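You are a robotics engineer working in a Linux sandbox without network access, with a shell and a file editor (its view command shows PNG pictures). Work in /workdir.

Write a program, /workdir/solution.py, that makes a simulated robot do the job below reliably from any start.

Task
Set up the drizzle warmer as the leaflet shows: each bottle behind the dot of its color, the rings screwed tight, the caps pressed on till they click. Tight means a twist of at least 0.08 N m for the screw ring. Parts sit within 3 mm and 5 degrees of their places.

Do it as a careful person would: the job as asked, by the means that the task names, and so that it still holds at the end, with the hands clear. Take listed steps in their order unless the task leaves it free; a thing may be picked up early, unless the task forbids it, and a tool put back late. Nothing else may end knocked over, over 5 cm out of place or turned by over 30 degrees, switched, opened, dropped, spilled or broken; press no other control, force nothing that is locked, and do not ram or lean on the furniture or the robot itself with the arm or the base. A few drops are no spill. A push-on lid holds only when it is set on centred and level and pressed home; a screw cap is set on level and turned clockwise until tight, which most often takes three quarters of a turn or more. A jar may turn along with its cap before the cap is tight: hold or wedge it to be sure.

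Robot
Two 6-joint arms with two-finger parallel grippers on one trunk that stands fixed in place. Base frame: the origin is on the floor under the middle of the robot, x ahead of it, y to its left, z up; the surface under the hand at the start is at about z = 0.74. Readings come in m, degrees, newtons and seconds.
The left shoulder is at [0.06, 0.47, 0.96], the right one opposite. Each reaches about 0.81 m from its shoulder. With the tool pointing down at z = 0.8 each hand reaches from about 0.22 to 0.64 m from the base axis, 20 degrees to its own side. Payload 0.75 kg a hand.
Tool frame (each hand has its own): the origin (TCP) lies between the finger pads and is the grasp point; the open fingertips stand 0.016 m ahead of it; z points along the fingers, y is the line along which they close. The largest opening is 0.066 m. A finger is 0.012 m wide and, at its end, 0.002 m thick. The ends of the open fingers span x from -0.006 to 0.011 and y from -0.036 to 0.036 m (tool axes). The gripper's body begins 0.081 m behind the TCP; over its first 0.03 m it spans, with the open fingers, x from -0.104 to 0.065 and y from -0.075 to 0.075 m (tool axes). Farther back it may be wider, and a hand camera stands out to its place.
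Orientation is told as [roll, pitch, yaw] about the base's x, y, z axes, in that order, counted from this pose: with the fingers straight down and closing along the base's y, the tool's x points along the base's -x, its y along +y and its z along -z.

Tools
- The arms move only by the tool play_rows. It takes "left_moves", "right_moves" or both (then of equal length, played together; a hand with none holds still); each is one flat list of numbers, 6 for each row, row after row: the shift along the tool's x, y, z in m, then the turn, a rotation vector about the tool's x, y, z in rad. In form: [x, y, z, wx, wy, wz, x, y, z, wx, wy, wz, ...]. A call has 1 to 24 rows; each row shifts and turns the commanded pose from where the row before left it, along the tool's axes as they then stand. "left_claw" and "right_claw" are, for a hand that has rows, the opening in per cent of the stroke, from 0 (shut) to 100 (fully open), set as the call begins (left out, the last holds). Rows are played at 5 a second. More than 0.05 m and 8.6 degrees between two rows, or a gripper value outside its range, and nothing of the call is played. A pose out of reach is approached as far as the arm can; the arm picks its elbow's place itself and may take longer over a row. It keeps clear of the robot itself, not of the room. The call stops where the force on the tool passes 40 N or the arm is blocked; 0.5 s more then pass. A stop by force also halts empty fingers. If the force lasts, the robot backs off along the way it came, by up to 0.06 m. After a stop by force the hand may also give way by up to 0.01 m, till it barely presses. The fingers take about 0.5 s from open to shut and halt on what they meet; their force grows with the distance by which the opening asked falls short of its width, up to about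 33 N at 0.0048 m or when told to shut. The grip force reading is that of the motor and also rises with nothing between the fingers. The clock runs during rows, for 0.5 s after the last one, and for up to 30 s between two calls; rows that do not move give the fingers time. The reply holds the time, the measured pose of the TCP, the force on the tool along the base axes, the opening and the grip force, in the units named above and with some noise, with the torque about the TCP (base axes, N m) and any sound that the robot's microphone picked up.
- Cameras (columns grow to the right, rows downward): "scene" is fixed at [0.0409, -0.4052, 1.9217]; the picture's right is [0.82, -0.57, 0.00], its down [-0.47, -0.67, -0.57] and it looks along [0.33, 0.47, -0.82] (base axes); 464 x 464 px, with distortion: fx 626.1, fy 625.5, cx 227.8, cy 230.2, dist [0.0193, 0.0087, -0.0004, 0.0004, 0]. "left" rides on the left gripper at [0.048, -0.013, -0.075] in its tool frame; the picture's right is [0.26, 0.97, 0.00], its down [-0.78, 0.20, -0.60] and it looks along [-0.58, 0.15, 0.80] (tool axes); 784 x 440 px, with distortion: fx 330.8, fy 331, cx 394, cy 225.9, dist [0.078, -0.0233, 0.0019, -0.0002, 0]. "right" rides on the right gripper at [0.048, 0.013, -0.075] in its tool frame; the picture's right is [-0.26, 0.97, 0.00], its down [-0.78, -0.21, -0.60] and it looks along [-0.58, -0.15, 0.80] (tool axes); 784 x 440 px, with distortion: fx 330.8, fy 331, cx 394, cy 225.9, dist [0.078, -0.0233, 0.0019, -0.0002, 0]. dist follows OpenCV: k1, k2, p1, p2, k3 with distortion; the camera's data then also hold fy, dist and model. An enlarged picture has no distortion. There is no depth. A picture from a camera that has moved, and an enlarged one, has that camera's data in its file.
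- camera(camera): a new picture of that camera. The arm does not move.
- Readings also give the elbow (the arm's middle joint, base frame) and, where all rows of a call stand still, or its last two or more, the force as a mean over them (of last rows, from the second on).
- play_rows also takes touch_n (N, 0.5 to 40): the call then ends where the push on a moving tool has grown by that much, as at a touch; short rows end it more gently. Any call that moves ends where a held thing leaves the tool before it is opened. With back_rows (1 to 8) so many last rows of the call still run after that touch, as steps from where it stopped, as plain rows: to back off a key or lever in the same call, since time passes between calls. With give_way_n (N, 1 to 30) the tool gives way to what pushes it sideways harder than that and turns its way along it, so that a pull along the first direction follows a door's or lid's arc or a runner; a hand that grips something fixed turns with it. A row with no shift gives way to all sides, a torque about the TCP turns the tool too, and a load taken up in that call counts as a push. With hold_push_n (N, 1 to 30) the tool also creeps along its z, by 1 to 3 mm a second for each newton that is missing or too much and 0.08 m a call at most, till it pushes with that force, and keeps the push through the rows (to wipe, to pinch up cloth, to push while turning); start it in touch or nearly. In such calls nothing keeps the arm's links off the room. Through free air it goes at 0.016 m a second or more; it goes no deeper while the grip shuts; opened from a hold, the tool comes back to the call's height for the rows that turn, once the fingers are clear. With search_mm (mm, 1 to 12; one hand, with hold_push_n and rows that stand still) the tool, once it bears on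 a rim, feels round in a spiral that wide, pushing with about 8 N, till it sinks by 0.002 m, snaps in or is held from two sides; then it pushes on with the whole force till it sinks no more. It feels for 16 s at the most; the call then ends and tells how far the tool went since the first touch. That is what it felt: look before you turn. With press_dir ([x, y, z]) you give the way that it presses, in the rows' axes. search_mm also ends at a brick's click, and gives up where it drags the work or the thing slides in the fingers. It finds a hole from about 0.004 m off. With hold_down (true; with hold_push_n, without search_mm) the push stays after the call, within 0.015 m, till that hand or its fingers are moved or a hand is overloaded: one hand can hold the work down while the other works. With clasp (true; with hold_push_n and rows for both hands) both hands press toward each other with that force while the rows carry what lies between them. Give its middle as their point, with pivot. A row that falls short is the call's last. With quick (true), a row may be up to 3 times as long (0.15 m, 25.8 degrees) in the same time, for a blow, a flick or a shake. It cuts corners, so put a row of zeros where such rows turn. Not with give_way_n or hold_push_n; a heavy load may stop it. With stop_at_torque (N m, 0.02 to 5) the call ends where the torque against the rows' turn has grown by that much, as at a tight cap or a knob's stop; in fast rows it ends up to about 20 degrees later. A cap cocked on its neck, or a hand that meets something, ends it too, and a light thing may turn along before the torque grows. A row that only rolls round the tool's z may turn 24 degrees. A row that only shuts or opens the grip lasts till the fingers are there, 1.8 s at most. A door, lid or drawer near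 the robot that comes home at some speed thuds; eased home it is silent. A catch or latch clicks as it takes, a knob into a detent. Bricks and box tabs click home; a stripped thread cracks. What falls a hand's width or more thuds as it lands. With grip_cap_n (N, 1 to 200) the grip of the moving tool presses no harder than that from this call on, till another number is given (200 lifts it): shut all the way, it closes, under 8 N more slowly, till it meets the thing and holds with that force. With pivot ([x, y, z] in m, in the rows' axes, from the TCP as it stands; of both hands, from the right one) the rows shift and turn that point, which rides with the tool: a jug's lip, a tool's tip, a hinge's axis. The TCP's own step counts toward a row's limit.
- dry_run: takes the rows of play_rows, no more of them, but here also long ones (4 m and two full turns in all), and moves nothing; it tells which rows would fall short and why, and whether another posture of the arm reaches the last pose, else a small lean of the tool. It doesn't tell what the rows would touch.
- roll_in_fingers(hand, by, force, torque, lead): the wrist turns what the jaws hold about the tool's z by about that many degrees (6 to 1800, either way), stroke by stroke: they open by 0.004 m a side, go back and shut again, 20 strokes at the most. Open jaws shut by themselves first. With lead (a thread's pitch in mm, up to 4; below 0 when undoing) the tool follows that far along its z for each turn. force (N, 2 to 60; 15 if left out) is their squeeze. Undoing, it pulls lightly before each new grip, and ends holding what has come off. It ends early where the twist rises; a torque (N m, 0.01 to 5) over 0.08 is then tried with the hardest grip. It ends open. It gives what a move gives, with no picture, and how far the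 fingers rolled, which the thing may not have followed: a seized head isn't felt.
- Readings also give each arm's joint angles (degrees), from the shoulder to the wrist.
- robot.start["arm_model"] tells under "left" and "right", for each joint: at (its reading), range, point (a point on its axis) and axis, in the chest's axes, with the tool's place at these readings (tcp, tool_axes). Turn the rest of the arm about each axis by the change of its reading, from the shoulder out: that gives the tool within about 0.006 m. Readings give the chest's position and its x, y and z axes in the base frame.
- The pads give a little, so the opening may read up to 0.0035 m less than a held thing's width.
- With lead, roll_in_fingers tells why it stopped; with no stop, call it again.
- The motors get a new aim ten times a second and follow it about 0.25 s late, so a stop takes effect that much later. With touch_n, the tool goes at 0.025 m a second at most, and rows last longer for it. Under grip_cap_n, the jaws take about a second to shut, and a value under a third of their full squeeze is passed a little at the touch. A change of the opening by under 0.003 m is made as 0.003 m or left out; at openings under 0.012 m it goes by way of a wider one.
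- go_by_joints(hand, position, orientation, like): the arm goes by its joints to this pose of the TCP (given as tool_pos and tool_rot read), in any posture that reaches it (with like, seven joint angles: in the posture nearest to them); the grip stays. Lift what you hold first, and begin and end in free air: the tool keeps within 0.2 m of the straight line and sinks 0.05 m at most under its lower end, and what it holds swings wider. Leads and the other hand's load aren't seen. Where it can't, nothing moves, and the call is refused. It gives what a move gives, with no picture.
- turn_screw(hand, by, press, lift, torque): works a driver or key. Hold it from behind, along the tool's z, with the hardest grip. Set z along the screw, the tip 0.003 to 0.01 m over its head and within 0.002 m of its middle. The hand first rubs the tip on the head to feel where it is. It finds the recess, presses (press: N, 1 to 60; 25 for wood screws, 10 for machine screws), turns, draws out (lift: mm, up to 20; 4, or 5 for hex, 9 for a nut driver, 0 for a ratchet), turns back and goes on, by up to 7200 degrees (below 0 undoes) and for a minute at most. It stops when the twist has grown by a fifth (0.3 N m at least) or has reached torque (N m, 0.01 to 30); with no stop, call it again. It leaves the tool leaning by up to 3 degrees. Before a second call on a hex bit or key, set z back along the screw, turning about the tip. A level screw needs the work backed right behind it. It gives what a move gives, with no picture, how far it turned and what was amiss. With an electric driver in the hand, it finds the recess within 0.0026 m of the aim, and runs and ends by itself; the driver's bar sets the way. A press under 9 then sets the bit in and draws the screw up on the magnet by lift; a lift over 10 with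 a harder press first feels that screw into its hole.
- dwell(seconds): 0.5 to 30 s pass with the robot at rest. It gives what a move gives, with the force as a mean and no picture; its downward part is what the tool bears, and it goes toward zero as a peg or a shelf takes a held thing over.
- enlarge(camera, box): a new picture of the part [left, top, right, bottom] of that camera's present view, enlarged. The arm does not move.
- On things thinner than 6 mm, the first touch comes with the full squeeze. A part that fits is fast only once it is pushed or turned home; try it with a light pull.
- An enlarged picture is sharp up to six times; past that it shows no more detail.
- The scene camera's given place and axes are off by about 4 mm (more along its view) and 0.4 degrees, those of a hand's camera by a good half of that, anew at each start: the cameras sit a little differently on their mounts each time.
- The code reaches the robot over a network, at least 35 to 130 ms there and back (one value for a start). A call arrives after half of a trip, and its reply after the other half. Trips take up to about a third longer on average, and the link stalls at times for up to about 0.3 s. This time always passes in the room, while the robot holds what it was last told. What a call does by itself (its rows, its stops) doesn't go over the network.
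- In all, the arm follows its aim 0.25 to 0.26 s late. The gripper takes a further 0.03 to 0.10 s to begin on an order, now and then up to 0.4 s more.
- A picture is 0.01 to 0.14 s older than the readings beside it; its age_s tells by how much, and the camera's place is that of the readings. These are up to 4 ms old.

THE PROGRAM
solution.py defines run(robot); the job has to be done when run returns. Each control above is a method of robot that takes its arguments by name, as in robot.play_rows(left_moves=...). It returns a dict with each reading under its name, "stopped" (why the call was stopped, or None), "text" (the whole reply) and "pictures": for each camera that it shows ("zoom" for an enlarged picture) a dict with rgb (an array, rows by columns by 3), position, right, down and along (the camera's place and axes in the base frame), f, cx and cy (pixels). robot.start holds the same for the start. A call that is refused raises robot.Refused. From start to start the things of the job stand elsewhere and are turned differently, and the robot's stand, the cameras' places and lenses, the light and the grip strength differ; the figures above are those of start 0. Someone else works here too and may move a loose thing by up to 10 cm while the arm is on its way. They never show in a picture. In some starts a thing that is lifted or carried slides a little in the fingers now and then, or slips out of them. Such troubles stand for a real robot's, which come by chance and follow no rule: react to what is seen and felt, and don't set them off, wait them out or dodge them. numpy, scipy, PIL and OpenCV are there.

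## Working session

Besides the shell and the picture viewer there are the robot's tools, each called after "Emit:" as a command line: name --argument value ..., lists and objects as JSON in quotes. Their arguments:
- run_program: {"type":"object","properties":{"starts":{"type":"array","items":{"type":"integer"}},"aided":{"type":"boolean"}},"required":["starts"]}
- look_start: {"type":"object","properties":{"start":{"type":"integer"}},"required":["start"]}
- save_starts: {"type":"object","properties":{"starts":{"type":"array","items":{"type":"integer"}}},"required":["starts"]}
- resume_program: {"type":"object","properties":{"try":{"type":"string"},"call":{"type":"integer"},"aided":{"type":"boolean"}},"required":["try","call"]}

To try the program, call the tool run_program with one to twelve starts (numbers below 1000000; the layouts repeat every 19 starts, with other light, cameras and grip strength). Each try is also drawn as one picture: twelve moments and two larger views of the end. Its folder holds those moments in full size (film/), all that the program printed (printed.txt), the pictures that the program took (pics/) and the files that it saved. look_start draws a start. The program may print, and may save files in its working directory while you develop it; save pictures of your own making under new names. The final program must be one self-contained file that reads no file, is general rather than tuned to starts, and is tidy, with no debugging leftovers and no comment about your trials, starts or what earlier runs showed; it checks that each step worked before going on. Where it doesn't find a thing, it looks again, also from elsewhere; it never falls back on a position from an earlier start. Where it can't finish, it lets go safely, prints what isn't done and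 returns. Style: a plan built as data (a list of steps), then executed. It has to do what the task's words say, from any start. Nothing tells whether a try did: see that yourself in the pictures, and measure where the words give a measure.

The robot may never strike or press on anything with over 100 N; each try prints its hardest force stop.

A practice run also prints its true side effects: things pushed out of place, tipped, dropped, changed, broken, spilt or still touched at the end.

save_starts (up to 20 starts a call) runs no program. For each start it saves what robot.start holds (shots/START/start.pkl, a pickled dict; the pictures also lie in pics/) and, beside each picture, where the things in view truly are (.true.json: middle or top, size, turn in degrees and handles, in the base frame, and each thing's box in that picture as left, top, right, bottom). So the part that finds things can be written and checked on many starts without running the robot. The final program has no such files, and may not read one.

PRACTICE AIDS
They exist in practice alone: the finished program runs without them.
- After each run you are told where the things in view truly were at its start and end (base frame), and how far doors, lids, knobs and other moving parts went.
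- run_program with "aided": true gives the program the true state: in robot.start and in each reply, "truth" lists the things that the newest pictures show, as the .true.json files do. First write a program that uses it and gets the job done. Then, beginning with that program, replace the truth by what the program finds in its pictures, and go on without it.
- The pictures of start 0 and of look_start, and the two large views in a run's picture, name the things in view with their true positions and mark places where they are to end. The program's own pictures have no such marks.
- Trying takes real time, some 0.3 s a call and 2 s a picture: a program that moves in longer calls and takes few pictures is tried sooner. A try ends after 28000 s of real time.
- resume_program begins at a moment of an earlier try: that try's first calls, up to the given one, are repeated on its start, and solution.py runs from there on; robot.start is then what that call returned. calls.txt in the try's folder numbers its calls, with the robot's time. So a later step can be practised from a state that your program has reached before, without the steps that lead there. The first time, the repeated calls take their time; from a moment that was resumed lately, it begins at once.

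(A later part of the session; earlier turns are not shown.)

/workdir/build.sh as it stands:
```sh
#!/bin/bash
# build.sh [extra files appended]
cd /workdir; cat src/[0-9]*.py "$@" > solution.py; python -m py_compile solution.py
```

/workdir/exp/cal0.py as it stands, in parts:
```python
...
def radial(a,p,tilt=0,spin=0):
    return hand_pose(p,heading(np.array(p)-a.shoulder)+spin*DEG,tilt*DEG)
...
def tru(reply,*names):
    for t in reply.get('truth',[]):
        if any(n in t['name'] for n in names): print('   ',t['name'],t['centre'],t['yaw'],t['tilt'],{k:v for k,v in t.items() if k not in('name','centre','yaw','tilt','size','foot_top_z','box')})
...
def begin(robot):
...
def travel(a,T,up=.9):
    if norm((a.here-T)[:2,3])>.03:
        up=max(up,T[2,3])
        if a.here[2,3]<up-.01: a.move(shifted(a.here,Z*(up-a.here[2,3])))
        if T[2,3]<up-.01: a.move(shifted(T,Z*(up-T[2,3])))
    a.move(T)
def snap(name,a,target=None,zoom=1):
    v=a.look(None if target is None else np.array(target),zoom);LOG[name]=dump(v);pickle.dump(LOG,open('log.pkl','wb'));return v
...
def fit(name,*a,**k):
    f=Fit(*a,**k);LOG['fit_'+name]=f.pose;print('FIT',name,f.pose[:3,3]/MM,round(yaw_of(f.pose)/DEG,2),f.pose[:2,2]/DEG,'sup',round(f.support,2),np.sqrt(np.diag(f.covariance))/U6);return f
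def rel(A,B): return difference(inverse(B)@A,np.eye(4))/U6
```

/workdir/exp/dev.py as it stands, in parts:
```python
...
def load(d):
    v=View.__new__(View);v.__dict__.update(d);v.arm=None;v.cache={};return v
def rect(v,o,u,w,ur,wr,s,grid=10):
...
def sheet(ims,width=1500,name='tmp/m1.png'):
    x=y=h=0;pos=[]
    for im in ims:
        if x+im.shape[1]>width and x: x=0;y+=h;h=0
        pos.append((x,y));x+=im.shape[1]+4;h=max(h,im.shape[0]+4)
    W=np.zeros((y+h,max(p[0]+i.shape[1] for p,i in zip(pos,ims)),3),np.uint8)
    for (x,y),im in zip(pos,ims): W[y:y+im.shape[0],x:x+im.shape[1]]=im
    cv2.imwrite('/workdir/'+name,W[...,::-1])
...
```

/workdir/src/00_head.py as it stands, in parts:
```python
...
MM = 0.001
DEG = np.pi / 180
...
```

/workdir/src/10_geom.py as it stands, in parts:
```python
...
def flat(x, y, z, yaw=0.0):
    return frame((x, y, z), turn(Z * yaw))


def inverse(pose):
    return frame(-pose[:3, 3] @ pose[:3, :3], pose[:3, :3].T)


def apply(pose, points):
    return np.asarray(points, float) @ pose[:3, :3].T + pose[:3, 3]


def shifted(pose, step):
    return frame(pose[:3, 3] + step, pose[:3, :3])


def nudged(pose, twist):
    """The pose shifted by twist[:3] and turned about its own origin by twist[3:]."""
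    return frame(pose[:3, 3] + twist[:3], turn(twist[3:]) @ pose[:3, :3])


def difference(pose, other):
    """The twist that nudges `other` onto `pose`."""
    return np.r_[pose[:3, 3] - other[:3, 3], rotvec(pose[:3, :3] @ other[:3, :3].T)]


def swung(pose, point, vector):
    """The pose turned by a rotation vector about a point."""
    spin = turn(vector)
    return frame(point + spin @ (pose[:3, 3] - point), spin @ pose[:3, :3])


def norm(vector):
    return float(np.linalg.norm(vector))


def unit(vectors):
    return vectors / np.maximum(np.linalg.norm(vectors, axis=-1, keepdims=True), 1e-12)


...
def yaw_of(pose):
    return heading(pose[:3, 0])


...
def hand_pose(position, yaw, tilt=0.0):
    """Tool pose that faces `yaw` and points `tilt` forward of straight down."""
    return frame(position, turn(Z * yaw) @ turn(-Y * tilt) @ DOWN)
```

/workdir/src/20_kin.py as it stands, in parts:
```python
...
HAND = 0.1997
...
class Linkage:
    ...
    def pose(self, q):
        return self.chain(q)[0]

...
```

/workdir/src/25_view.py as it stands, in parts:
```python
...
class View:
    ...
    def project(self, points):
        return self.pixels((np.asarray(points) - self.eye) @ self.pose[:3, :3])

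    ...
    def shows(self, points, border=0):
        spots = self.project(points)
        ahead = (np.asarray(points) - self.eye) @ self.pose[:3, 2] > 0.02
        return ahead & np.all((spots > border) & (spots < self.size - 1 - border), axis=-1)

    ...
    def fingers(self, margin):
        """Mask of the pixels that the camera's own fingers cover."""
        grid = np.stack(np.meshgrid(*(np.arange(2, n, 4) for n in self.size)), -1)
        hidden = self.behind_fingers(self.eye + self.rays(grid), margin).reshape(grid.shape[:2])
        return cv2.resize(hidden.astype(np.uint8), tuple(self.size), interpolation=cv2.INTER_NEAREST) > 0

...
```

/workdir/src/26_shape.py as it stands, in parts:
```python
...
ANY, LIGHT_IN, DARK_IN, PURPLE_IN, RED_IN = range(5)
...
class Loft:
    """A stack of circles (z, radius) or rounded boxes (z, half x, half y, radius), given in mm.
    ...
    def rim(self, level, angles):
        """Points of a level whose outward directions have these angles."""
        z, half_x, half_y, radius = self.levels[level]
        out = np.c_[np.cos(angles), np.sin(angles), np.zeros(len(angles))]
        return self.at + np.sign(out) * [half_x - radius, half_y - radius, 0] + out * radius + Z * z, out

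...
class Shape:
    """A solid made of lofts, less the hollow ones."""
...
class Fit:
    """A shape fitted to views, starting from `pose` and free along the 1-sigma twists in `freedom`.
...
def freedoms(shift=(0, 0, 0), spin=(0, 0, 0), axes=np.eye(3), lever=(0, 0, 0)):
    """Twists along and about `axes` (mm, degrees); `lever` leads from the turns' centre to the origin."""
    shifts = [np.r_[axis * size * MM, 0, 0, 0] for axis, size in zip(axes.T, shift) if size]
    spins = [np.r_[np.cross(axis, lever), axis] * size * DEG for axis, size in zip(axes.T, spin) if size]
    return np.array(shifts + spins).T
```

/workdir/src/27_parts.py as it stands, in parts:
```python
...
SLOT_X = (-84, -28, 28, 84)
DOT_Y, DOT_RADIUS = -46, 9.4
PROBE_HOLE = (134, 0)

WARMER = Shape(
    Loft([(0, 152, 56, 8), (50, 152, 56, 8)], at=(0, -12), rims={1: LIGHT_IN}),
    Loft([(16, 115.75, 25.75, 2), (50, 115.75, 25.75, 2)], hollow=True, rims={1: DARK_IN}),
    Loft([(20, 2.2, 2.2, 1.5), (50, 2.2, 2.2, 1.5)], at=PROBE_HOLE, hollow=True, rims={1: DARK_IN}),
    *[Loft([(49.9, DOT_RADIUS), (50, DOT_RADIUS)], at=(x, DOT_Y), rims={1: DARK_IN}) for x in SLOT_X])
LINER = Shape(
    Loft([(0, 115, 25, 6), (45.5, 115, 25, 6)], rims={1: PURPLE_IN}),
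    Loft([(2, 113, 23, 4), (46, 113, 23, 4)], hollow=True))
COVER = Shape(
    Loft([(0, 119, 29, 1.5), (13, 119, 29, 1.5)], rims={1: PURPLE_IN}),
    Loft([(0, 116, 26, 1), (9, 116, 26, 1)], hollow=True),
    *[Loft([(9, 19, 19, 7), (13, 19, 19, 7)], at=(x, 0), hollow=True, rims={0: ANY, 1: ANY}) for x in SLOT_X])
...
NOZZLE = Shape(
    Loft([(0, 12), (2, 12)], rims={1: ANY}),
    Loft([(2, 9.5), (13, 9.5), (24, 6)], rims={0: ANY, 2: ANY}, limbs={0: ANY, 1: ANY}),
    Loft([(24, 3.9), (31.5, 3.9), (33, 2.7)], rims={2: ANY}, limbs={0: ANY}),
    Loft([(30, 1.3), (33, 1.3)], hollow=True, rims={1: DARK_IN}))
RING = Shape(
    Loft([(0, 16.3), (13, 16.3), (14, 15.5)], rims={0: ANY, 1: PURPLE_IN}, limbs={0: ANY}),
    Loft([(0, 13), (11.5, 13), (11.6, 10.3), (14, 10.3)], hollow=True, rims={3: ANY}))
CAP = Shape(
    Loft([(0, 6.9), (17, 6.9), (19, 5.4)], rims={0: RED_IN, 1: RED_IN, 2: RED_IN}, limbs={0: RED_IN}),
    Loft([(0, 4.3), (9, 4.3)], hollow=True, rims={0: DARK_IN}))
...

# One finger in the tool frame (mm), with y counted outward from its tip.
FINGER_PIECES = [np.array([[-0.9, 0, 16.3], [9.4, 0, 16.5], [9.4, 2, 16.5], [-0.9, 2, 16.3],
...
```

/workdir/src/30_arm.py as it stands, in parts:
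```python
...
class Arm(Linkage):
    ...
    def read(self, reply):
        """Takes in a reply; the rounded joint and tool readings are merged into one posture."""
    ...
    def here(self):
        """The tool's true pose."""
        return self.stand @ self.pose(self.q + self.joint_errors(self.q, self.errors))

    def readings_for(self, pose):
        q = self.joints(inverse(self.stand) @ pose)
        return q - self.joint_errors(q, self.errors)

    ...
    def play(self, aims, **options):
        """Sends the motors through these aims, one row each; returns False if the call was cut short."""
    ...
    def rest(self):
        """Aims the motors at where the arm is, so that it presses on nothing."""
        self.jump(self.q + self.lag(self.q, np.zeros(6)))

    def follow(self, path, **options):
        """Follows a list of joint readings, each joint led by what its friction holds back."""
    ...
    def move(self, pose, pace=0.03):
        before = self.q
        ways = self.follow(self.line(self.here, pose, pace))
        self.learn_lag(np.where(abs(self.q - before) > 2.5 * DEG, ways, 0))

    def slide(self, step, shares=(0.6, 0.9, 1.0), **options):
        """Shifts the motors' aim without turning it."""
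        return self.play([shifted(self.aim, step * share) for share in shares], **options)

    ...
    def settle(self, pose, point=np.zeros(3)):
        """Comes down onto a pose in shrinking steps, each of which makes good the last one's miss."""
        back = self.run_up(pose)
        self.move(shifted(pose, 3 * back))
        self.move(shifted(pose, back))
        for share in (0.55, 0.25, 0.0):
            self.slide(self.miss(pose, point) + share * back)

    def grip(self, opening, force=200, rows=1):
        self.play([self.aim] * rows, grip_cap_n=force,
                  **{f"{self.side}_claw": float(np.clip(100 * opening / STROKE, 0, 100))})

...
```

View /workdir/tmp/m1.png

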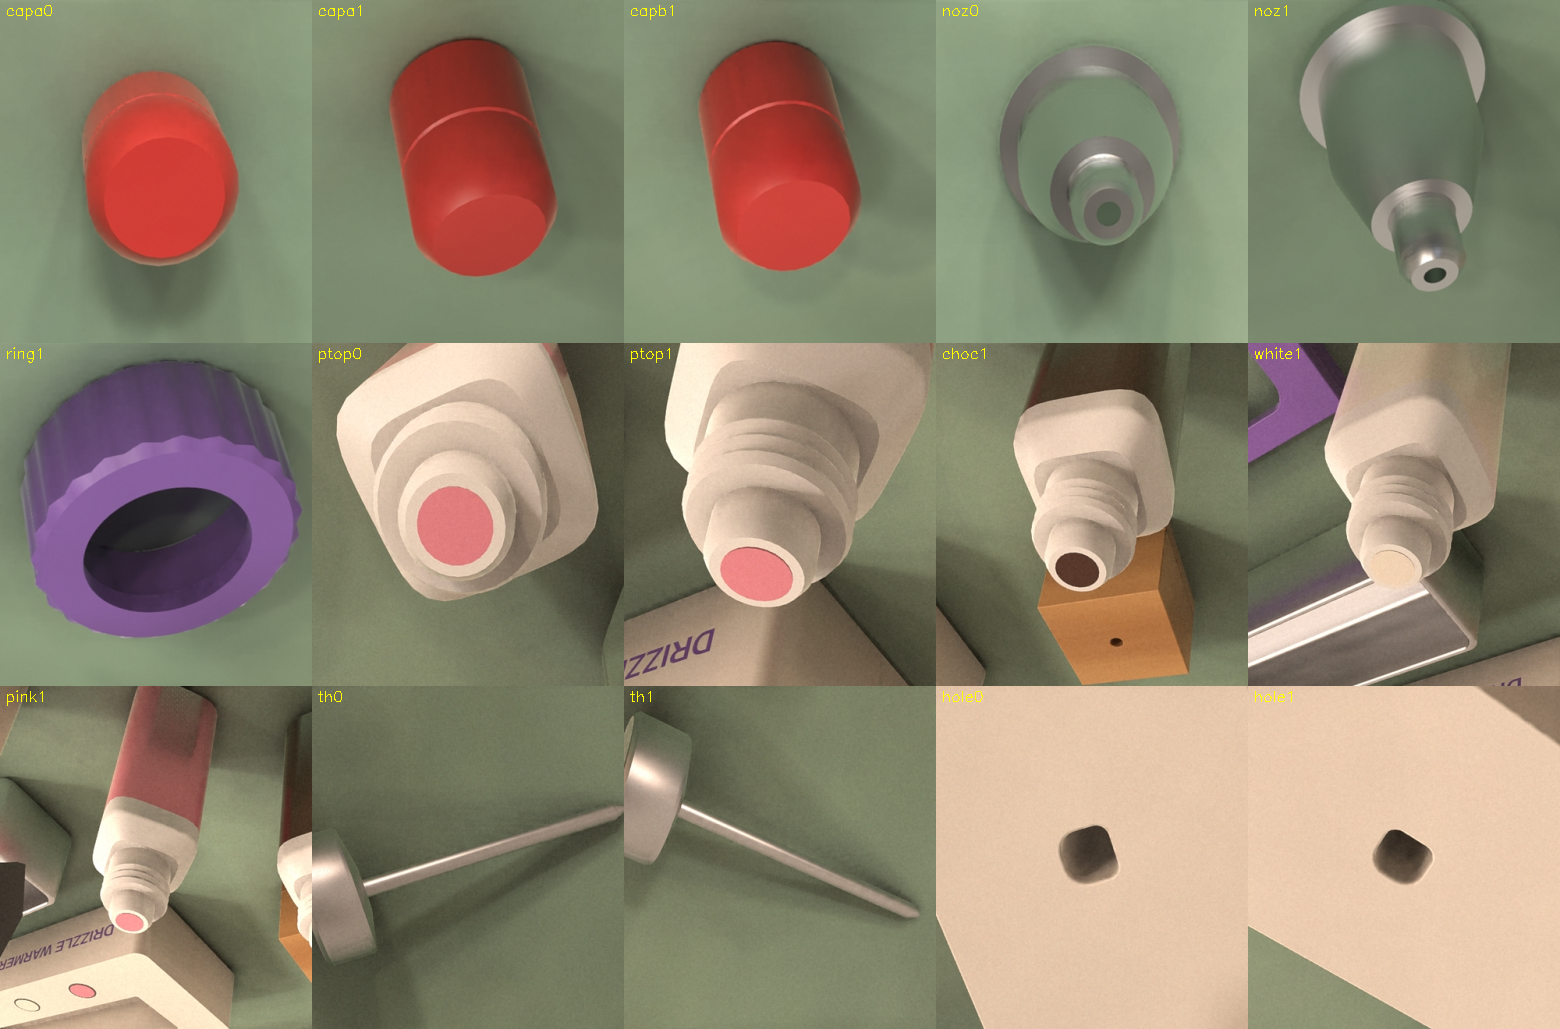

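```bash
cd /workdir && cat > exp/hough.py <<'E'
exec(open('/workdir/exp/dev.py').read())
def grad(v):
    if 'g' not in v.cache:
        s=np.log(cv2.GaussianBlur(v.rgb.astype(np.float32),(0,0),1.1)+20);v.cache['g']=[cv2.Sobel(s,cv2.CV_32F,i,1-i,scale=.125) for i in(1,0)]
    return v.cache['g']
def ringscore(views,pose,level,at=(0,0)):
    P,_=Loft([level],at=at).rim(0,(np.arange(96)+.5)*2*np.pi/96)
    way=np.r_[0,np.cumsum(np.linalg.norm(np.diff(np.vstack([P,P[:1]]),axis=0),axis=1))];st=np.linspace(0,way[-1],160,endpoint=False)
    P=apply(pose,np.stack([np.interp(st,way,np.r_[c,c[0]]) for c in P.T],1));out=[]
    for v in views:
        s=v.project(P);t=unit(np.roll(s,-1,0)-np.roll(s,1,0));m=s.astype(np.float32)[None];ok=v.shows(P,3)
        gx,gy=(cv2.remap(g,m,None,cv2.INTER_LINEAR)[0] for g in grad(v));e=np.linalg.norm(-t[:,1:]*gx+t[:,:1]*gy,axis=1)
        out.append(np.sqrt(np.minimum(e[ok],.15)))
    return np.concatenate(out).mean()
def peaks(name,views,pose,zs,rs,make=lambda z,r:(z,r),n=12,at=(0,0)):
    M=np.array([[ringscore(views,pose,make(z,r),at) for r in rs] for z in zs])
    pk=np.argwhere((M==ndimage.maximum_filter(M,5)));pk=sorted(pk,key=lambda p:-M[tuple(p)])[:n]
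    print(name,' '.join('(%.1f,%.2f):%.2f'%(zs[i],rs[j],M[i,j]) for i,j in sorted(pk,key=lambda p:p[0])))
E
cat > exp/h5.py <<'E'
exec(open('/workdir/exp/hough.py').read())
L=pickle.load(open('runs/014_start0/log.pkl','rb'));V={k:load(d) for k,d in L.items() if isinstance(d,dict)}
g=lambda n:[v for k,v in V.items() if k[:-1]==n]
def pos(n,shape,p,fr=freedoms((2,2,1))):
    f=Fit(shape,p,g(n),fr);print(n,f.pose[:3,3]/MM,yaw_of(f.pose)/DEG,round(f.support,2));P=f.pose.copy();P[2,3]=.74;return P
A=np.arange
P=pos('capa',CAP,flat(.4135,-.004,.74));peaks('cap',g('capa'),P,A(-2,21,.25),A(4,8,.1))
P=pos('noz',NOZZLE,flat(.366,-.089,.74));peaks('noz',g('noz'),P,A(-2,35,.25),A(1,13,.15),n=14)
P=pos('ring',RING,flat(.393,.077,.74));peaks('ring',g('ring'),P,A(-2,16,.25),A(9,18,.15))
TOP=Shape(Loft([(100,7.8),(110,5)],rims={1:ANY}))
P=pos('ptop',TOP,flat(.397,.503,.74,-53*DEG),freedoms((2,2,2)));peaks('top',g('ptop'),P,A(84,112,.25),A(4,14,.15),n=16)
peaks('box',g('ptop')+g('pink'),P,A(66,90,.4),A(10,19.5,.2),lambda z,r:(z,r,r,r*.36))
peaks('foot',g('pink'),P,A(-2,8,.4),A(15,19.5,.2),lambda z,r:(z,r,r,r*.36),n=3)
f=Fit(WARMER,flat(.546,.28,.74,-90*DEG),g('wa')+g('wb')+g('hole'),freedoms((2,2,1),(.2,.2,1)));W=f.pose;print('W',W[:3,3]/MM,yaw_of(W)/DEG,W[:2,2]/DEG,f.support)
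for n,sh,p,ks,hx,hy in(('liner',LINER,flat(.406,.298,.74,91*DEG),('la','lb'),115,25),('cover',COVER,flat(.308,.291,.74,-91*DEG),('ca','cb'),119,29)):
    vs=g(ks[0])+g(ks[1]);f=Fit(sh,p,vs,freedoms((2,2,1),(0,0,1)));P=f.pose.copy();print(n,P[:3,3]/MM,yaw_of(P)/DEG,f.support);P[2,3]=.74
    peaks(n,vs,P,A(sh.height/MM-4,sh.height/MM+2,.2),A(-3,1,.1),lambda z,r:(z,hx+r,hy+r,(6 if n=='liner' else 3.1)+r),n=4)
    if n=='cover':
        for x in(-84,84): peaks(' hole',vs,P,A(6,15,.2),A(17,21,.1),lambda z,r:(z,r,r,7),n=3,at=(x,0))
peaks('well',g('wa')+g('wb'),W,A(48,52,.2),A(-1,2,.1),lambda z,r:(z,115+r,25+r,2),n=4)
sheet([rect(V['hole0'],apply(W,[.134,0,.05]),W[:3,0],W[:3,1],(-6,6),(-6,6),30,2),rect(V['wb0'],apply(W,[.115,0,.05]),W[:3,0],W[:3,1],(-25,40),(-72,47),4,5),rect(V['ca0'],apply(P,[-.084,0,.013]),P[:3,0],P[:3,1],(-40,30),(-35,35),6,5),rect(V['la0'],[.406,.41,.7855],X,Y,(-30,30),(-25,10),8,5)])
E
python exp/h5.py
```

```text
capa [413.10  -3.55 739.61] 0.0 0.55
cap (-2.0,4.50):0.10 (-2.0,4.80):0.10 (-0.2,7.10):0.19 (2.0,7.10):0.12 (7.2,7.00):0.14 (9.0,7.10):0.20 (10.0,4.00):0.08 (14.2,7.10):0.17 (15.5,7.10):0.17 (17.5,4.50):0.08 (17.8,6.30):0.21 (18.5,5.50):0.24
noz [365.45 -88.72 739.40] 0.0 0.55
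noz (18.5,1.15):0.19 (20.5,3.25):0.17 (23.5,6.10):0.19 (29.2,1.45):0.18 (29.5,1.00):0.18 (30.0,4.15):0.17 (30.2,1.90):0.19 (31.0,1.00):0.19 (31.0,3.10):0.17 (31.5,2.50):0.17 (31.8,4.00):0.17 (32.5,1.30):0.28 (32.5,2.95):0.19 (34.0,1.30):0.19
ring [ 391.99   77.18  740.02] 0.0 0.56
ring (-1.5,15.30):0.18 (-0.2,16.20):0.16 (4.5,9.30):0.14 (5.0,17.10):0.12 (8.5,16.95):0.12 (8.8,12.90):0.13 (10.5,14.40):0.13 (11.2,10.20):0.14 (12.5,9.00):0.18 (13.0,16.50):0.22 (14.0,10.35):0.29 (14.0,15.60):0.18
ptop [ 397.15  503.63  739.85] -52.99999999999999 0.81
top (86.0,11.50):0.16 (94.2,12.40):0.16 (95.8,13.45):0.15 (97.2,12.40):0.15 (100.2,12.25):0.21 (101.8,11.50):0.21 (102.0,7.90):0.16 (104.5,11.05):0.15 (104.8,8.05):0.15 (105.2,11.80):0.14 (106.2,10.60):0.15 (107.5,7.90):0.19 (108.2,7.75):0.19 (109.8,5.05):0.35 (109.8,6.55):0.27 (111.2,6.70):0.15
box (66.8,18.80):0.15 (69.2,15.80):0.14 (69.6,18.00):0.17 (72.4,11.60):0.13 (74.0,13.00):0.12 (76.8,18.20):0.25 (78.8,17.80):0.24 (80.0,12.00):0.14 (82.0,12.20):0.14 (86.0,12.40):0.17 (87.2,10.20):0.13 (88.8,15.20):0.15
foot (-2.0,17.60):0.18 (1.6,18.20):0.19 (4.4,18.40):0.19
W [ 546.38  280.58  739.46] -90.1948284094623 [ 0.00  0.07] 0.8081782866372299
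liner [ 405.79  299.48  739.27] 91.01459067105014 0.3406158688285164
liner (41.7,-0.90):0.33 (44.1,-2.40):0.34 (44.7,-0.20):0.35 (44.7,-2.80):0.34
cover [ 306.63  292.76  739.94] -90.85483913974745 0.7691706755828008
cover (9.0,-2.20):0.08 (9.4,-1.70):0.09 (11.6,0.60):0.29 (13.4,-0.10):0.31
 hole (9.2,18.70):0.31 (9.4,17.00):0.13 (13.4,18.70):0.38
 hole (6.4,17.00):0.12 (8.6,18.60):0.30 (13.0,18.90):0.38
well (49.0,-1.00):0.11 (49.8,0.80):0.30
```

View /workdir/tmp/m1.png

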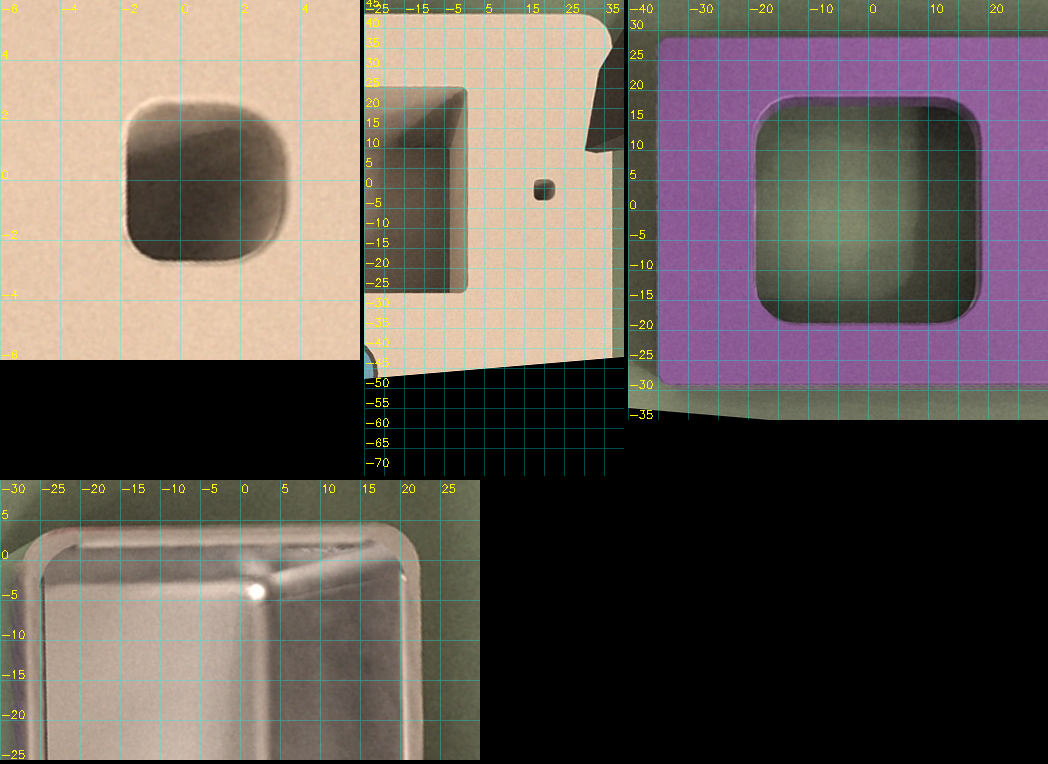

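```bash
cd /workdir && python - <<'E'
s=open('src/27_parts.py').read()
a=s.index('PROBE_HOLE = ');b=s.index('# One finger')
new='''PROBE_HOLE = (135, 0)

WARMER = Shape(
    Loft([(0, 152, 56, 8), (50, 152, 56, 8)], at=(0, -12), rims={1: LIGHT_IN}),
    Loft([(16, 115.8, 25.8, 1.5), (50, 115.8, 25.8, 1.5)], hollow=True, rims={1: DARK_IN}),
    Loft([(20, 2.6, 2.6, 1.6), (50, 2.6, 2.6, 1.6)], at=PROBE_HOLE, hollow=True, rims={1: DARK_IN}),
    *[Loft([(49.9, DOT_RADIUS), (50, DOT_RADIUS)], at=(x, DOT_Y), rims={1: DARK_IN}) for x in SLOT_X])
LINER = Shape(
    Loft([(0, 114.8, 24.8, 5.5), (45.2, 114.8, 24.8, 5.5)], rims={1: PURPLE_IN}),
    Loft([(2, 112.6, 22.6, 4), (46, 112.6, 22.6, 4)], hollow=True))
COVER = Shape(
    Loft([(0, 119, 29, 1), (13, 119, 29, 1)], rims={1: PURPLE_IN}),
    Loft([(0, 116, 26, 1), (9, 116, 26, 1)], hollow=True),
    *[Loft([(9, 18.8, 18.8, 7), (13, 18.8, 18.8, 7)], at=(x, 0), hollow=True, rims={0: ANY, 1: ANY}) for x in SLOT_X])
BOTTLE = Shape(
    Loft([(0, 18, 18, 6.5), (78, 18, 18, 6.5), (86, 12.5, 12.5, 4.5)], rims={0: ANY, 1: ANY}, limbs={0: ANY}),
    Loft([(86, 11.5), (93, 11.5), (94, 12.2), (100.5, 12.2), (102, 11.4)], rims={4: ANY}),
    Loft([(102, 7.9), (107.8, 7.9), (110, 6.5)], rims={2: ANY}, limbs={0: ANY}),
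    Loft([(110, 5), (110.05, 5)], rims={1: DARK_IN}))
NOZZLE = Shape(
    Loft([(0, 12), (2, 12)], rims={1: ANY}),
    Loft([(2, 9.5), (13, 9.5), (24, 6.05)], rims={0: ANY, 2: ANY}, limbs={0: ANY, 1: ANY}),
    Loft([(24, 4), (31.3, 4), (33, 2.8)], rims={2: ANY}, limbs={0: ANY}),
    Loft([(30, 1.3), (33, 1.3)], hollow=True, rims={1: DARK_IN}))
RING = Shape(
    Loft([(0, 16.4), (13, 16.4), (14, 15.6)], rims={0: ANY, 1: PURPLE_IN}, limbs={0: ANY}),
    Loft([(0, 13), (11.3, 13), (11.4, 10.3), (14, 10.3)], hollow=True, rims={3: ANY}))
CAP = Shape(
    Loft([(0, 7), (9.4, 7), (16, 7), (18, 6.3), (19, 5.4)], rims={0: ANY, 1: ANY, 3: ANY, 4: ANY}, limbs={0: ANY, 1: ANY}),
    Loft([(0, 4.3), (9, 4.3)], hollow=True, rims={0: DARK_IN}))
PROBE = Shape(
    Loft([(68, 14.5), (80, 14.5)], rims={0: ANY, 1: ANY}, limbs={0: ANY}),
    Loft([(0, 0.5), (3, 1.6), (68, 1.6)], limbs={0: ANY, 1: ANY}))

'''
open('src/27_parts.py','w').write(s[:a]+new+s[b:])
s=open('src/30_arm.py').read()
s=s.replace('''    def grip(self''','''    def lower(self, pose, point=np.zeros(3), press=4 * MM, stride=4 * MM):
        """Goes down to a pose, or until the aim is `press` farther than the tool; returns the height left."""
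        owed = 0.0
        while True:
            miss = self.miss(pose, point)
            if miss[2] > -0.4 * MM or owed > press:
                return -miss[2]
            step = min(stride, max(-miss[2], 1 * MM))
            if not self.slide(np.r_[np.clip(miss[:2], -MM, MM) * (owed < press / 2), -step], (0.5, 1.0)):
                return -self.miss(pose, point)[2]
            owed = max(owed + step - (self.miss(pose, point)[2] - miss[2]), 0)

    def grip(self''')
open('src/30_arm.py','w').write(s)
E
cat > exp/kit.py <<'E'
TIP=np.array([.0043,0,.0164])
def grasp_at(p,yaw,tilt=0):
    "tool pose whose fingertips' middle is at p"
    T=hand_pose(p,yaw,tilt);return shifted(T,-T[:3,:3]@TIP)
def take(a,G,opening,force=200,up=.88,clear=.02):
    a.grip(opening);travel(a,shifted(G,Z*(clear+.03)),up);a.settle(shifted(G,Z*clear));a.lower(G,stride=6*MM);e=rel(a.here,G)
    a.grip(0,force,rows=4);print('took',e,rel(a.here,G),a.opening,a.reply[a.side+'_grasp_force'])
def inhand(a,name,shape,H,zoom,mid,fr=((1,.3,1),(.5,1,.5))):
    P=a.here@H;v=snap(name,a,apply(P,mid),zoom)
    f=fit(name,shape,P,[v],freedoms(*fr,axes=a.here[:3,:3],lever=(P-a.here)[:3,3]));print('  in hand change',rel(f.pose,P));return inverse(a.here)@f.pose
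def say(a): return ' | '.join(l for l in a.reply['text'].split('\n') if not l.startswith(('left_','right_','chest')))
W0=flat(.5464,.2806,.7395,-90.2*DEG)
E
cat > exp/x_lin.py <<'E'
def run(robot):
    L,R=begin(robot)
    R.move(radial(R,[.3,-.3,1.0]))
    W=W0;P=flat(.4058,.2995,.7395,-89*DEG)
    take(L,P@grasp_at([0,0,.046-.009],0),.058,clear=.012)
    H=inverse(L.here)@P
    L.move(shifted(L.here,Z*.075))
    T=W@flat(0,0,.05);L.move(shifted(T@inverse(H),Z*.03))
    inhand(L,'lh',LINER,H,1,[.06,0,.046],((1,1,1),(.5,.5,.5)))
    for dx,dy in((0,0),(0,0),(1,0),(-1,0),(0,1),(0,-1),(2,0),(-2,0),(0,2),(0,-2),(0,0),(0,0)):
        G=T@flat(dx*MM,dy*MM,0)@inverse(H)
        L.settle(shifted(G,Z*4*MM),H[:3,3]);e=rel(L.here@H,T)
        left=L.lower(shifted(G,-Z*8*MM),H[:3,3]);print((dx,dy),e,rel(L.here@H,T),round(left/MM,1),L.reply['left_wrist_force'],say(L));tru(L.reply,'drizzle')
        if left>4*MM and (dx,dy) in((2,0),(0,2),(0,-2)):
            L.play([L.aim]*2,hold_push_n=6,search_mm=3);print('   search',rel(L.here@H,T),say(L));tru(L.reply,'drizzle','liner');L.rest()
        L.move(shifted(G,Z*.025))
    inhand(L,'lh2',LINER,H,1,[.06,0,.046],((1,1,1),(.5,.5,.5)))
E
./build.sh exp/cal0.py exp/kit.py exp/x_lin.py
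```

```text
(no output)
```

Emit:
run_program --starts '[0]' --aided true

```text
start 0: the program ran to its end; ended at 179 s after 129 calls; force stops 0; side effects: ww liner is still touched; picture: runs/015_start0/film.png
truly, at the start (base frame, m): drizzle warmer middle [0.533, 0.28, 0.765], turned -90.0 degrees; warmer liner middle [0.406, 0.298, 0.763], turned 91.0 degrees; warmer cover middle [0.308, 0.291, 0.746], turned -91.0 degrees; pink candy bottle middle [0.397, 0.503, 0.795], turned -53.0 degrees; piping nozzle middle [0.581, -0.103, 0.756], turned -163.0 degrees; white candy bottle middle [0.336, 0.449, 0.795], turned 175.0 degrees; piping nozzle middle [0.366, -0.089, 0.756], turned -1.0 degrees; chocolate bottle middle [0.438, 0.562, 0.795], turned -93.0 degrees; piping nozzle middle [0.634, 0.34, 0.756], turned 118.0 degrees; blue candy bottle middle [0.306, 0.578, 0.795], turned -100.0 degrees; piping nozzle middle [0.311, 0.139, 0.756], turned 145.0 degrees; candy thermometer middle [0.43, 0.65, 0.749], turned 52.0 degrees; screw ring middle [0.393, 0.077, 0.747], turned -114.0 degrees; tip cap middle [0.414, -0.004, 0.749], turned -55.0 degrees; screw ring middle [0.389, 0.142, 0.747], turned -68.0 degrees; tip cap middle [0.295, -0.022, 0.749], turned -92.0 degrees
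truly, at the end (base frame, m): drizzle warmer middle [0.533, 0.28, 0.765], turned -90.0 degrees; warmer liner middle [0.546, 0.28, 0.838], turned 90.0 degrees; warmer cover middle [0.308, 0.291, 0.746], turned -91.0 degrees; pink candy bottle middle [0.397, 0.503, 0.795], turned -53.0 degrees; piping nozzle middle [0.581, -0.103, 0.756], turned -163.0 degrees; white candy bottle middle [0.336, 0.449, 0.795], turned 175.0 degrees; piping nozzle middle [0.366, -0.089, 0.756], turned -1.0 degrees; chocolate bottle middle [0.438, 0.562, 0.795], turned -93.0 degrees; piping nozzle middle [0.634, 0.34, 0.756], turned 118.0 degrees; blue candy bottle middle [0.306, 0.578, 0.795], turned -100.0 degrees; piping nozzle middle [0.311, 0.139, 0.756], turned 145.0 degrees; candy thermometer middle [0.43, 0.65, 0.749], turned 52.0 degrees; screw ring middle [0.393, 0.077, 0.747], turned -114.0 degrees; tip cap middle [0.414, -0.004, 0.749], turned -55.0 degrees; screw ring middle [0.389, 0.142, 0.747], turned -68.0 degrees; tip cap middle [0.295, -0.022, 0.749], turned -92.0 degrees
8, 0.765] -90.0 0 {}
   search [  5.86   0.65 -16.82   0.11  -2.03  -0.14] clock: 97.2 | left joints allow a turn about the tool's z of: [100.0, -240.0] | the left tool went since the first touch: [0.001, -0.0019, -0.0164] | stopped in row 2 (left hand): it sank and bears again, or is held from two sides; the commanded pose is now the measured one
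    drizzle warmer [0.533, 0.28, 0.765] -90.0 0 {}
    warmer liner [0.547, 0.273, 0.796] 90.0 9 {}
(-2, 0) [-1.32  1.72  5.33  0.11  0.25  0.11] [-0.12  0.77 -2.89  0.22  0.08 -0.15] 5.1 [4.3, -1.5, 4.7] clock: 108.0 | left joints allow a turn about the tool's z of: [100.0, -240.0]
    drizzle warmer [0.533, 0.28, 0.765] -90.0 0 {}
(0, 2) [ 0.35  1.05  3.86 -0.78  0.33 -0.27] [ 2.09  4.62 -0.74 -0.08  0.05 -0.05] 7.3 [-0.2, 0.2, 10.9] clock: 118.1 | left joints allow a turn about the tool's z of: [100.0, -240.0]
    drizzle warmer [0.533, 0.28, 0.765] -90.0 0 {}
   search [ 1.82  2.6  -1.09  0.92 -0.21  0.04] clock: 134.8 | left joints allow a turn about the tool's z of: [100.0, -240.0] | the left tool went since the first touch: [-0.0028, 0.0004, -0.0006]
    drizzle warmer [0.533, 0.28, 0.765] -90.0 0 {}
    warmer liner [0.549, 0.278, 0.813] 90.0 1 {}
(0, -2) [-0.39 -2.52  3.58 -0.27  0.18 -0.4 ] [ 0.36 -1.01 -1.32 -0.01  0.06 -0.37] 6.7 [3.0, -0.6, 13.5] clock: 145.7 | left joints allow a turn about the tool's z of: [100.0, -240.0]
    drizzle warmer [0.533, 0.28, 0.765] -90.0 0 {}
   search [  1.62   2.02 -35.43   1.6   -0.64   0.15] clock: 156.8 | left joints allow a turn about the tool's z of: [100.0, -240.0] | the left tool went since the first touch: [0.0017, -0.0005, -0.034] | stopped in row 2 (left hand): it sank and bears again, or is held from two sides; the commanded pose is now the measured one
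    drizzle warmer [0.533, 0.28, 0.765] -90.0 0 {}
    warmer liner [0.547, 0.279, 0.779] 90.0 1 {}
(0, 0) [ 0.5   0.52  3.68 -0.14  0.13 -0.28] [ 0.48  0.48 -2.04  0.09 -0.04 -0.42] 6.0 [1.5, -0.2, 11.8] clock: 167.8 | left joints allow a turn about the tool's z of: [100.0, -240.0]
    drizzle warmer [0.533, 0.28, 0.765] -90.0 0 {}
(0, 0) [ 0.33 -0.38  4.18 -0.21  0.17 -0.34] [ 0.73  0.09 -2.31 -0.11  0.09 -0.36] 5.7 [2.2, -0.7, 12.1] clock: 177.9 | left joints allow a turn about the tool's z of: [100.0, -240.0]
    drizzle warmer [0.533, 0.28, 0.765] -90.0 0 {}
FIT lh2 [545.61 280.25 814.79] -90.69 [0.45 0.06] sup 0.44 [0.35 0.59 0.49 0.3  0.42 0.14]
  in hand change [ 0.46 -0.32  1.62 -0.07 -0.34 -0.42]
```

```bash
cd /workdir
grep -v drizzle runs/015_start0/printed.txt | cut -c1-150 | head -14
```

```text
took [-0.5  -0.66 -0.18 -0.21 -0.09  0.21] [-0.5  -0.67  0.01 -0.27 -0.15  0.2 ] 0.0495 32.8
FIT lh [545.68 281.79 818.35] -90.17 [-0.01 -0.02] sup 0.44 [0.35 0.58 0.48 0.3  0.42 0.14]
  in hand change [ 0.12 -0.37  0.57  0.01 -0.14 -0.1 ]
(0, 0) [-0.07 -0.3   3.57  0.01 -0.02 -0.09] [ 0.94 -0.26 -0.23  0.19 -0.12 -0.14] 7.8 [7.4, -2.6, 11.4] clock: 34.0 | left joints allow a turn about 
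(0, 0) [-0.47 -0.65  4.    0.15  0.09 -0.24] [ 0.62  2.19  2.91  0.87 -0.23 -0.23] 10.9 [5.8, -2.5, 2.3] clock: 43.1 | left joints allow a turn about 
(1, 0) [ 0.92 -1.13  2.68 -0.26  0.18 -0.29] [ 1.96 -0.04 -0.03 -0.05  0.07 -0.32] 8.0 [-2.6, 1.9, 9.5] clock: 52.0 | left joints allow a turn about t
(-1, 0) [-1.02  0.09  4.36 -0.13  0.01 -0.21] [ 1.09 -0.28 -8.33  0.23 -0.14 -0.17] -0.3 [4.3, -1.2, 5.3] clock: 63.0 | left joints allow a turn about
(0, 1) [-0.17  2.13  4.77  0.15 -0.    0.2 ] [ 0.01  2.33 -0.89  0.53 -0.04  0.37] 7.1 [4.8, -0.6, 14.6] clock: 73.0 | left joints allow a turn about 
(0, -1) [-0.25 -1.15  3.96 -0.3   0.13 -0.1 ] [-0.19 -0.96 -0.23 -0.16  0.11 -0.13] 7.8 [-3.9, 3.0, 13.3] clock: 83.0 | left joints allow a turn about
(2, 0) [ 1.78 -0.74  3.16 -0.19  0.13 -0.17] [ 2.23 -0.46 -0.45 -0.27  0.08 -0.11] 7.5 [-3.1, 1.9, 10.9] clock: 92.1 | left joints allow a turn about 
   search [  5.86   0.65 -16.82   0.11  -2.03  -0.14] clock: 97.2 | left joints allow a turn about the tool's z of: [100.0, -240.0] | the left tool we
    warmer liner [0.547, 0.273, 0.796] 90.0 9 {}
(-2, 0) [-1.32  1.72  5.33  0.11  0.25  0.11] [-0.12  0.77 -2.89  0.22  0.08 -0.15] 5.1 [4.3, -1.5, 4.7] clock: 108.0 | left joints allow a turn about
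(0, 2) [ 0.35  1.05  3.86 -0.78  0.33 -0.27] [ 2.09  4.62 -0.74 -0.08  0.05 -0.05] 7.3 [-0.2, 0.2, 10.9] clock: 118.1 | left joints allow a turn about
```

```bash
cd /workdir && cat > exp/x_q.py <<'E'
def run(robot):
    L,R=begin(robot);rng=np.random.default_rng(1)
    R.move(radial(R,[.3,-.3,1.0]))
    for p,yaw,tilt in (([.546,.33,.885],-60,0),([.6,.2,.885],-27,15),([.45,.2,.885],-30,0)):
      for name,side,path in (('A',5,((.5,.5),(1,1),(1,1),(.75,.45),(.5,.1),(.25,0),(0,0))),
                             ('B',5,((.5,.5),(1,1),(1,1),(.8,.4),(.6,.05),(.4,0),(.2,0),(.06,0),(0,0))),
                             ('C',0,((.5,.5),(1,1),(1,1),(.75,.45),(.5,.1),(.25,0),(0,0))),
                             ('D',5,((.5,.5),(1,1),(1,1),(.65,.2),(.3,0),(0,0)))):
        out=[]
        for k in range(4):
            P=hand_pose(p+rng.normal(size=3)*.004,(yaw+rng.normal())*DEG,tilt*DEG)
            rad=unit((P[:3,3]-HAND*P[:3,2]-L.shoulder)*[1,1,0]);tan=np.cross(Z,rad);B=np.array([rad,tan,Z])
            L.move(shifted(P,(Z*45+rad*8+tan*8)*MM));L.move(P);e=[B@-L.miss(P,np.zeros(3))/MM];base=L.aim
            for it,deep in enumerate((0,0,0,3,6)):
                if it<4: base=shifted(base,-B.T@e[-1]*MM*(1,1,.7,.5)[it])
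                L.play([shifted(base,(Z*(35*u-deep*(1-u))+(rad+tan)*side*w)*MM) for u,w in path]);e.append(B@-L.miss(P,np.zeros(3))/MM+Z*deep)
            out.append(np.r_[np.concatenate(e),difference(L.here,P)[3:]/DEG])
        o=np.array(out);print(name,np.sqrt((o**2).mean(0)).round(1),o.mean(0)[12:18].round(1))
E
./build.sh exp/cal0.py exp/kit.py exp/x_q.py
```

```text
(no output)
```

Emit:
run_program --starts '[0]'

```text
start 0: the program ran to its end; ended at 641 s after 339 calls; force stops 0; side effects: none; picture: runs/016_start0/film.png
truly, at the start (base frame, m): drizzle warmer middle [0.533, 0.28, 0.765], turned -90.0 degrees; warmer liner middle [0.406, 0.298, 0.763], turned 91.0 degrees; warmer cover middle [0.308, 0.291, 0.746], turned -91.0 degrees; pink candy bottle middle [0.397, 0.503, 0.795], turned -53.0 degrees; piping nozzle middle [0.581, -0.103, 0.756], turned -163.0 degrees; white candy bottle middle [0.336, 0.449, 0.795], turned 175.0 degrees; piping nozzle middle [0.366, -0.089, 0.756], turned -1.0 degrees; chocolate bottle middle [0.438, 0.562, 0.795], turned -93.0 degrees; piping nozzle middle [0.634, 0.34, 0.756], turned 118.0 degrees; blue candy bottle middle [0.306, 0.578, 0.795], turned -100.0 degrees; piping nozzle middle [0.311, 0.139, 0.756], turned 145.0 degrees; candy thermometer middle [0.43, 0.65, 0.749], turned 52.0 degrees; screw ring middle [0.393, 0.077, 0.747], turned -114.0 degrees; tip cap middle [0.414, -0.004, 0.749], turned -55.0 degrees; screw ring middle [0.389, 0.142, 0.747], turned -68.0 degrees; tip cap middle [0.295, -0.022, 0.749], turned -92.0 degrees
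truly, at the end (base frame, m): drizzle warmer middle [0.533, 0.28, 0.765], turned -90.0 degrees; warmer liner middle [0.406, 0.298, 0.763], turned 91.0 degrees; warmer cover middle [0.308, 0.291, 0.746], turned -91.0 degrees; pink candy bottle middle [0.397, 0.503, 0.795], turned -53.0 degrees; piping nozzle middle [0.581, -0.103, 0.756], turned -163.0 degrees; white candy bottle middle [0.336, 0.449, 0.795], turned 175.0 degrees; piping nozzle middle [0.366, -0.089, 0.756], turned -1.0 degrees; chocolate bottle middle [0.438, 0.562, 0.795], turned -93.0 degrees; piping nozzle middle [0.634, 0.34, 0.756], turned 118.0 degrees; blue candy bottle middle [0.306, 0.578, 0.795], turned -100.0 degrees; piping nozzle middle [0.311, 0.139, 0.756], turned 145.0 degrees; candy thermometer middle [0.43, 0.65, 0.749], turned 52.0 degrees; screw ring middle [0.393, 0.077, 0.747], turned -114.0 degrees; tip cap middle [0.414, -0.004, 0.749], turned -55.0 degrees; screw ring middle [0.389, 0.142, 0.747], turned -68.0 degrees; tip cap middle [0.295, -0.022, 0.749], turned -92.0 degrees
A [0.5 0.7 0.8 0.6 1.4 1.1 0.6 0.9 1.2 0.5 0.5 1.3 0.7 0.6 0.6 0.6 0.6 0.8 0.  0.1 0.1] [-0.3 -0.2  0.3  0.  -0.3  0.8]
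B [1.  0.7 1.7 0.7 0.5 1.5 0.8 0.3 1.1 0.8 0.6 1.4 0.5 0.4 0.7 0.5 0.8 1.5 0.1 0.1 0.2] [-0.4 -0.3  0.4 -0.   0.1  0.9]
C [0.2 1.4 2.1 0.2 1.  0.6 0.5 1.1 0.6 0.3 0.8 0.8 0.7 0.4 1.  0.9 0.3 1.4 0.1 0.1 0.1] [ 0.7 -0.3  0.6 -0.3 -0.1  1. ]
D [0.3 1.  3.4 0.7 1.1 1.5 1.6 0.7 3.  0.9 0.5 1.7 0.8 0.5 2.1 0.8 0.8 1.7 0.1 0.2 0.1] [ 0.5  0.2  1.4 -0.1  0.1  1.5]
A [0.8 0.4 5.2 0.5 0.9 2.9 0.6 0.9 1.4 0.9 0.3 2.5 1.  0.6 3.1 0.7 0.3 1.8 0.3 0.8 0.1] [-0.1 -0.1  1.  -0.7 -0.1  1.2]
B [0.9 0.5 4.8 1.2 0.5 5.5 1.4 0.6 3.9 1.1 0.3 4.4 0.5 0.4 2.9 1.2 0.5 5.6 0.7 1.4 0.2] [ 0.  -0.1  2.5  0.6  0.1  4.8]
C [ 1.4  0.7  4.8  1.7  0.6 11.3  0.8  0.6  1.3  0.7  0.6  2.8  0.8  0.5  3.9  0.8  0.7  6.1  0.8  1.7  0.2] [-0.1 -0.3  3.3  0.7 -0.2  6.1]
D [1.  1.9 5.8 1.8 1.4 5.8 1.1 1.  3.9 0.7 1.4 2.  1.3 0.7 3.4 0.8 0.7 4.2 0.5 1.1 0.2] [ 0.2 -0.2  2.8  0.2  0.2  4.1]
A [1.2 0.8 5.5 0.6 0.6 1.  0.4 0.5 0.5 0.7 0.7 1.  0.4 0.3 0.9 0.8 0.4 0.7 0.1 0.  0.1] [-0.1 -0.2  0.1 -0.6 -0.2  0.4]
B [0.5 0.8 5.5 0.9 0.6 0.5 0.8 0.3 0.3 0.4 0.5 0.8 0.6 0.3 0.4 0.7 0.4 0.2 0.1 0.1 0.2] [-0.5 -0.1 -0.2 -0.4 -0.3  0. ]
C [1.4 1.5 6.  0.5 1.6 0.7 0.4 0.6 0.5 0.8 0.5 0.5 0.8 0.5 0.4 0.5 0.7 0.6 0.2 0.1 0. ] [ 0.7  0.1 -0.   0.4  0.3  0.2]
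D [3.5 1.1 7.3 0.7 0.4 1.3 0.8 0.5 0.7 0.4 0.4 1.  0.7 0.8 1.6 0.5 0.6 2.  0.2 0.2 0.1] [-0.2  0.7  0.9 -0.1 -0.4  1.4]
```

```bash
cd /workdir
cat >> exp/kit.py <<'E'
def path(a,poses,pace=.006,turnpace=2.5*DEG):
    out=[];last=a.here
    for P in poses:
        tw=difference(P,last);n=int(max(norm(tw[:3])/pace,norm(tw[3:])/turnpace))+1
        out+=[a.readings_for(nudged(last,tw*(k+1)/n)) for k in range(n)];last=P
    return out
def tip_in(a,H,T,half,tilts,way=1,back=3*MM,push=2*MM,deep=5*MM,end=12*MM,verbose=True):
    "T: part pose with its foot at the rim's level"
    s=np.sign((a.shoulder-T[:3,3])@T[:3,:2]);corner=apply(T,np.r_[s*half,0]);diag=T[:3,:2]@s*way
    pitch=T[:3,1]*s[0]*tilts[0]*DEG;roll=-T[:3,0]*s[1]*tilts[1]*DEG;Hi=inverse(H)
    at=lambda spin,side,z:shifted(swung(T,corner,spin),diag*side+Z*z)@Hi
    pt=apply(H,np.r_[s*half,0]);show=lambda n:verbose and print('   ',n,(apply(a.here,pt)-corner)@T[:3,:3]/MM*np.r_[s*way,1],rel(a.here@H,T)[3:],a.reply[a.side+'_wrist_force'],a.reply['stopped'] or '')
    a.settle(at(pitch+roll,-back,5*MM),pt);show('hover')
    a.slide(a.miss(at(pitch+roll,-back,-deep),pt));show('dip')
    a.follow(path(a,[at(pitch+roll,push,-deep),at(roll,push,-deep),at(0*roll,push,-deep)]));show('level')
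    a.follow(path(a,[at(0*roll,0,-end)],.004));show('in')
    return (T-a.here@H)[2,3]
E
cat > exp/x_lin.py <<'E'
def run(robot):
    L,R=begin(robot)
    R.move(radial(R,[.3,-.3,1.0]))
    W=W0;P=flat(.4058,.2995,.7395,-89*DEG)
    take(L,P@grasp_at([0,0,.046-.009],0),.058,clear=.012)
    H=inverse(L.here)@P
    L.move(shifted(L.here,Z*.075))
    T=W@flat(0,0,.05);L.move(shifted(T@inverse(H),Z*.03))
    for dx,dy,dw in((0,0,0),(1.5,1.5,0),(-1.5,-1.5,0),(1.5,-1.5,.5),(-1.5,1.5,-.5),(0,0,0)):
        G=T@flat(dx*MM,dy*MM,0,dw*DEG)
        d=tip_in(L,H,G,np.array([.115,.025]),(2.5,10));print((dx,dy,dw),round(d/MM,1));tru(L.reply,'drizzle','liner')
        L.move(shifted(L.here,Z*.04))
    inhand(L,'lh2',LINER,H,1,[.06,0,.046],((1,1,1),(.5,.5,.5)))
E
./build.sh exp/cal0.py exp/kit.py exp/x_lin.py
```

```text
(no output)
```

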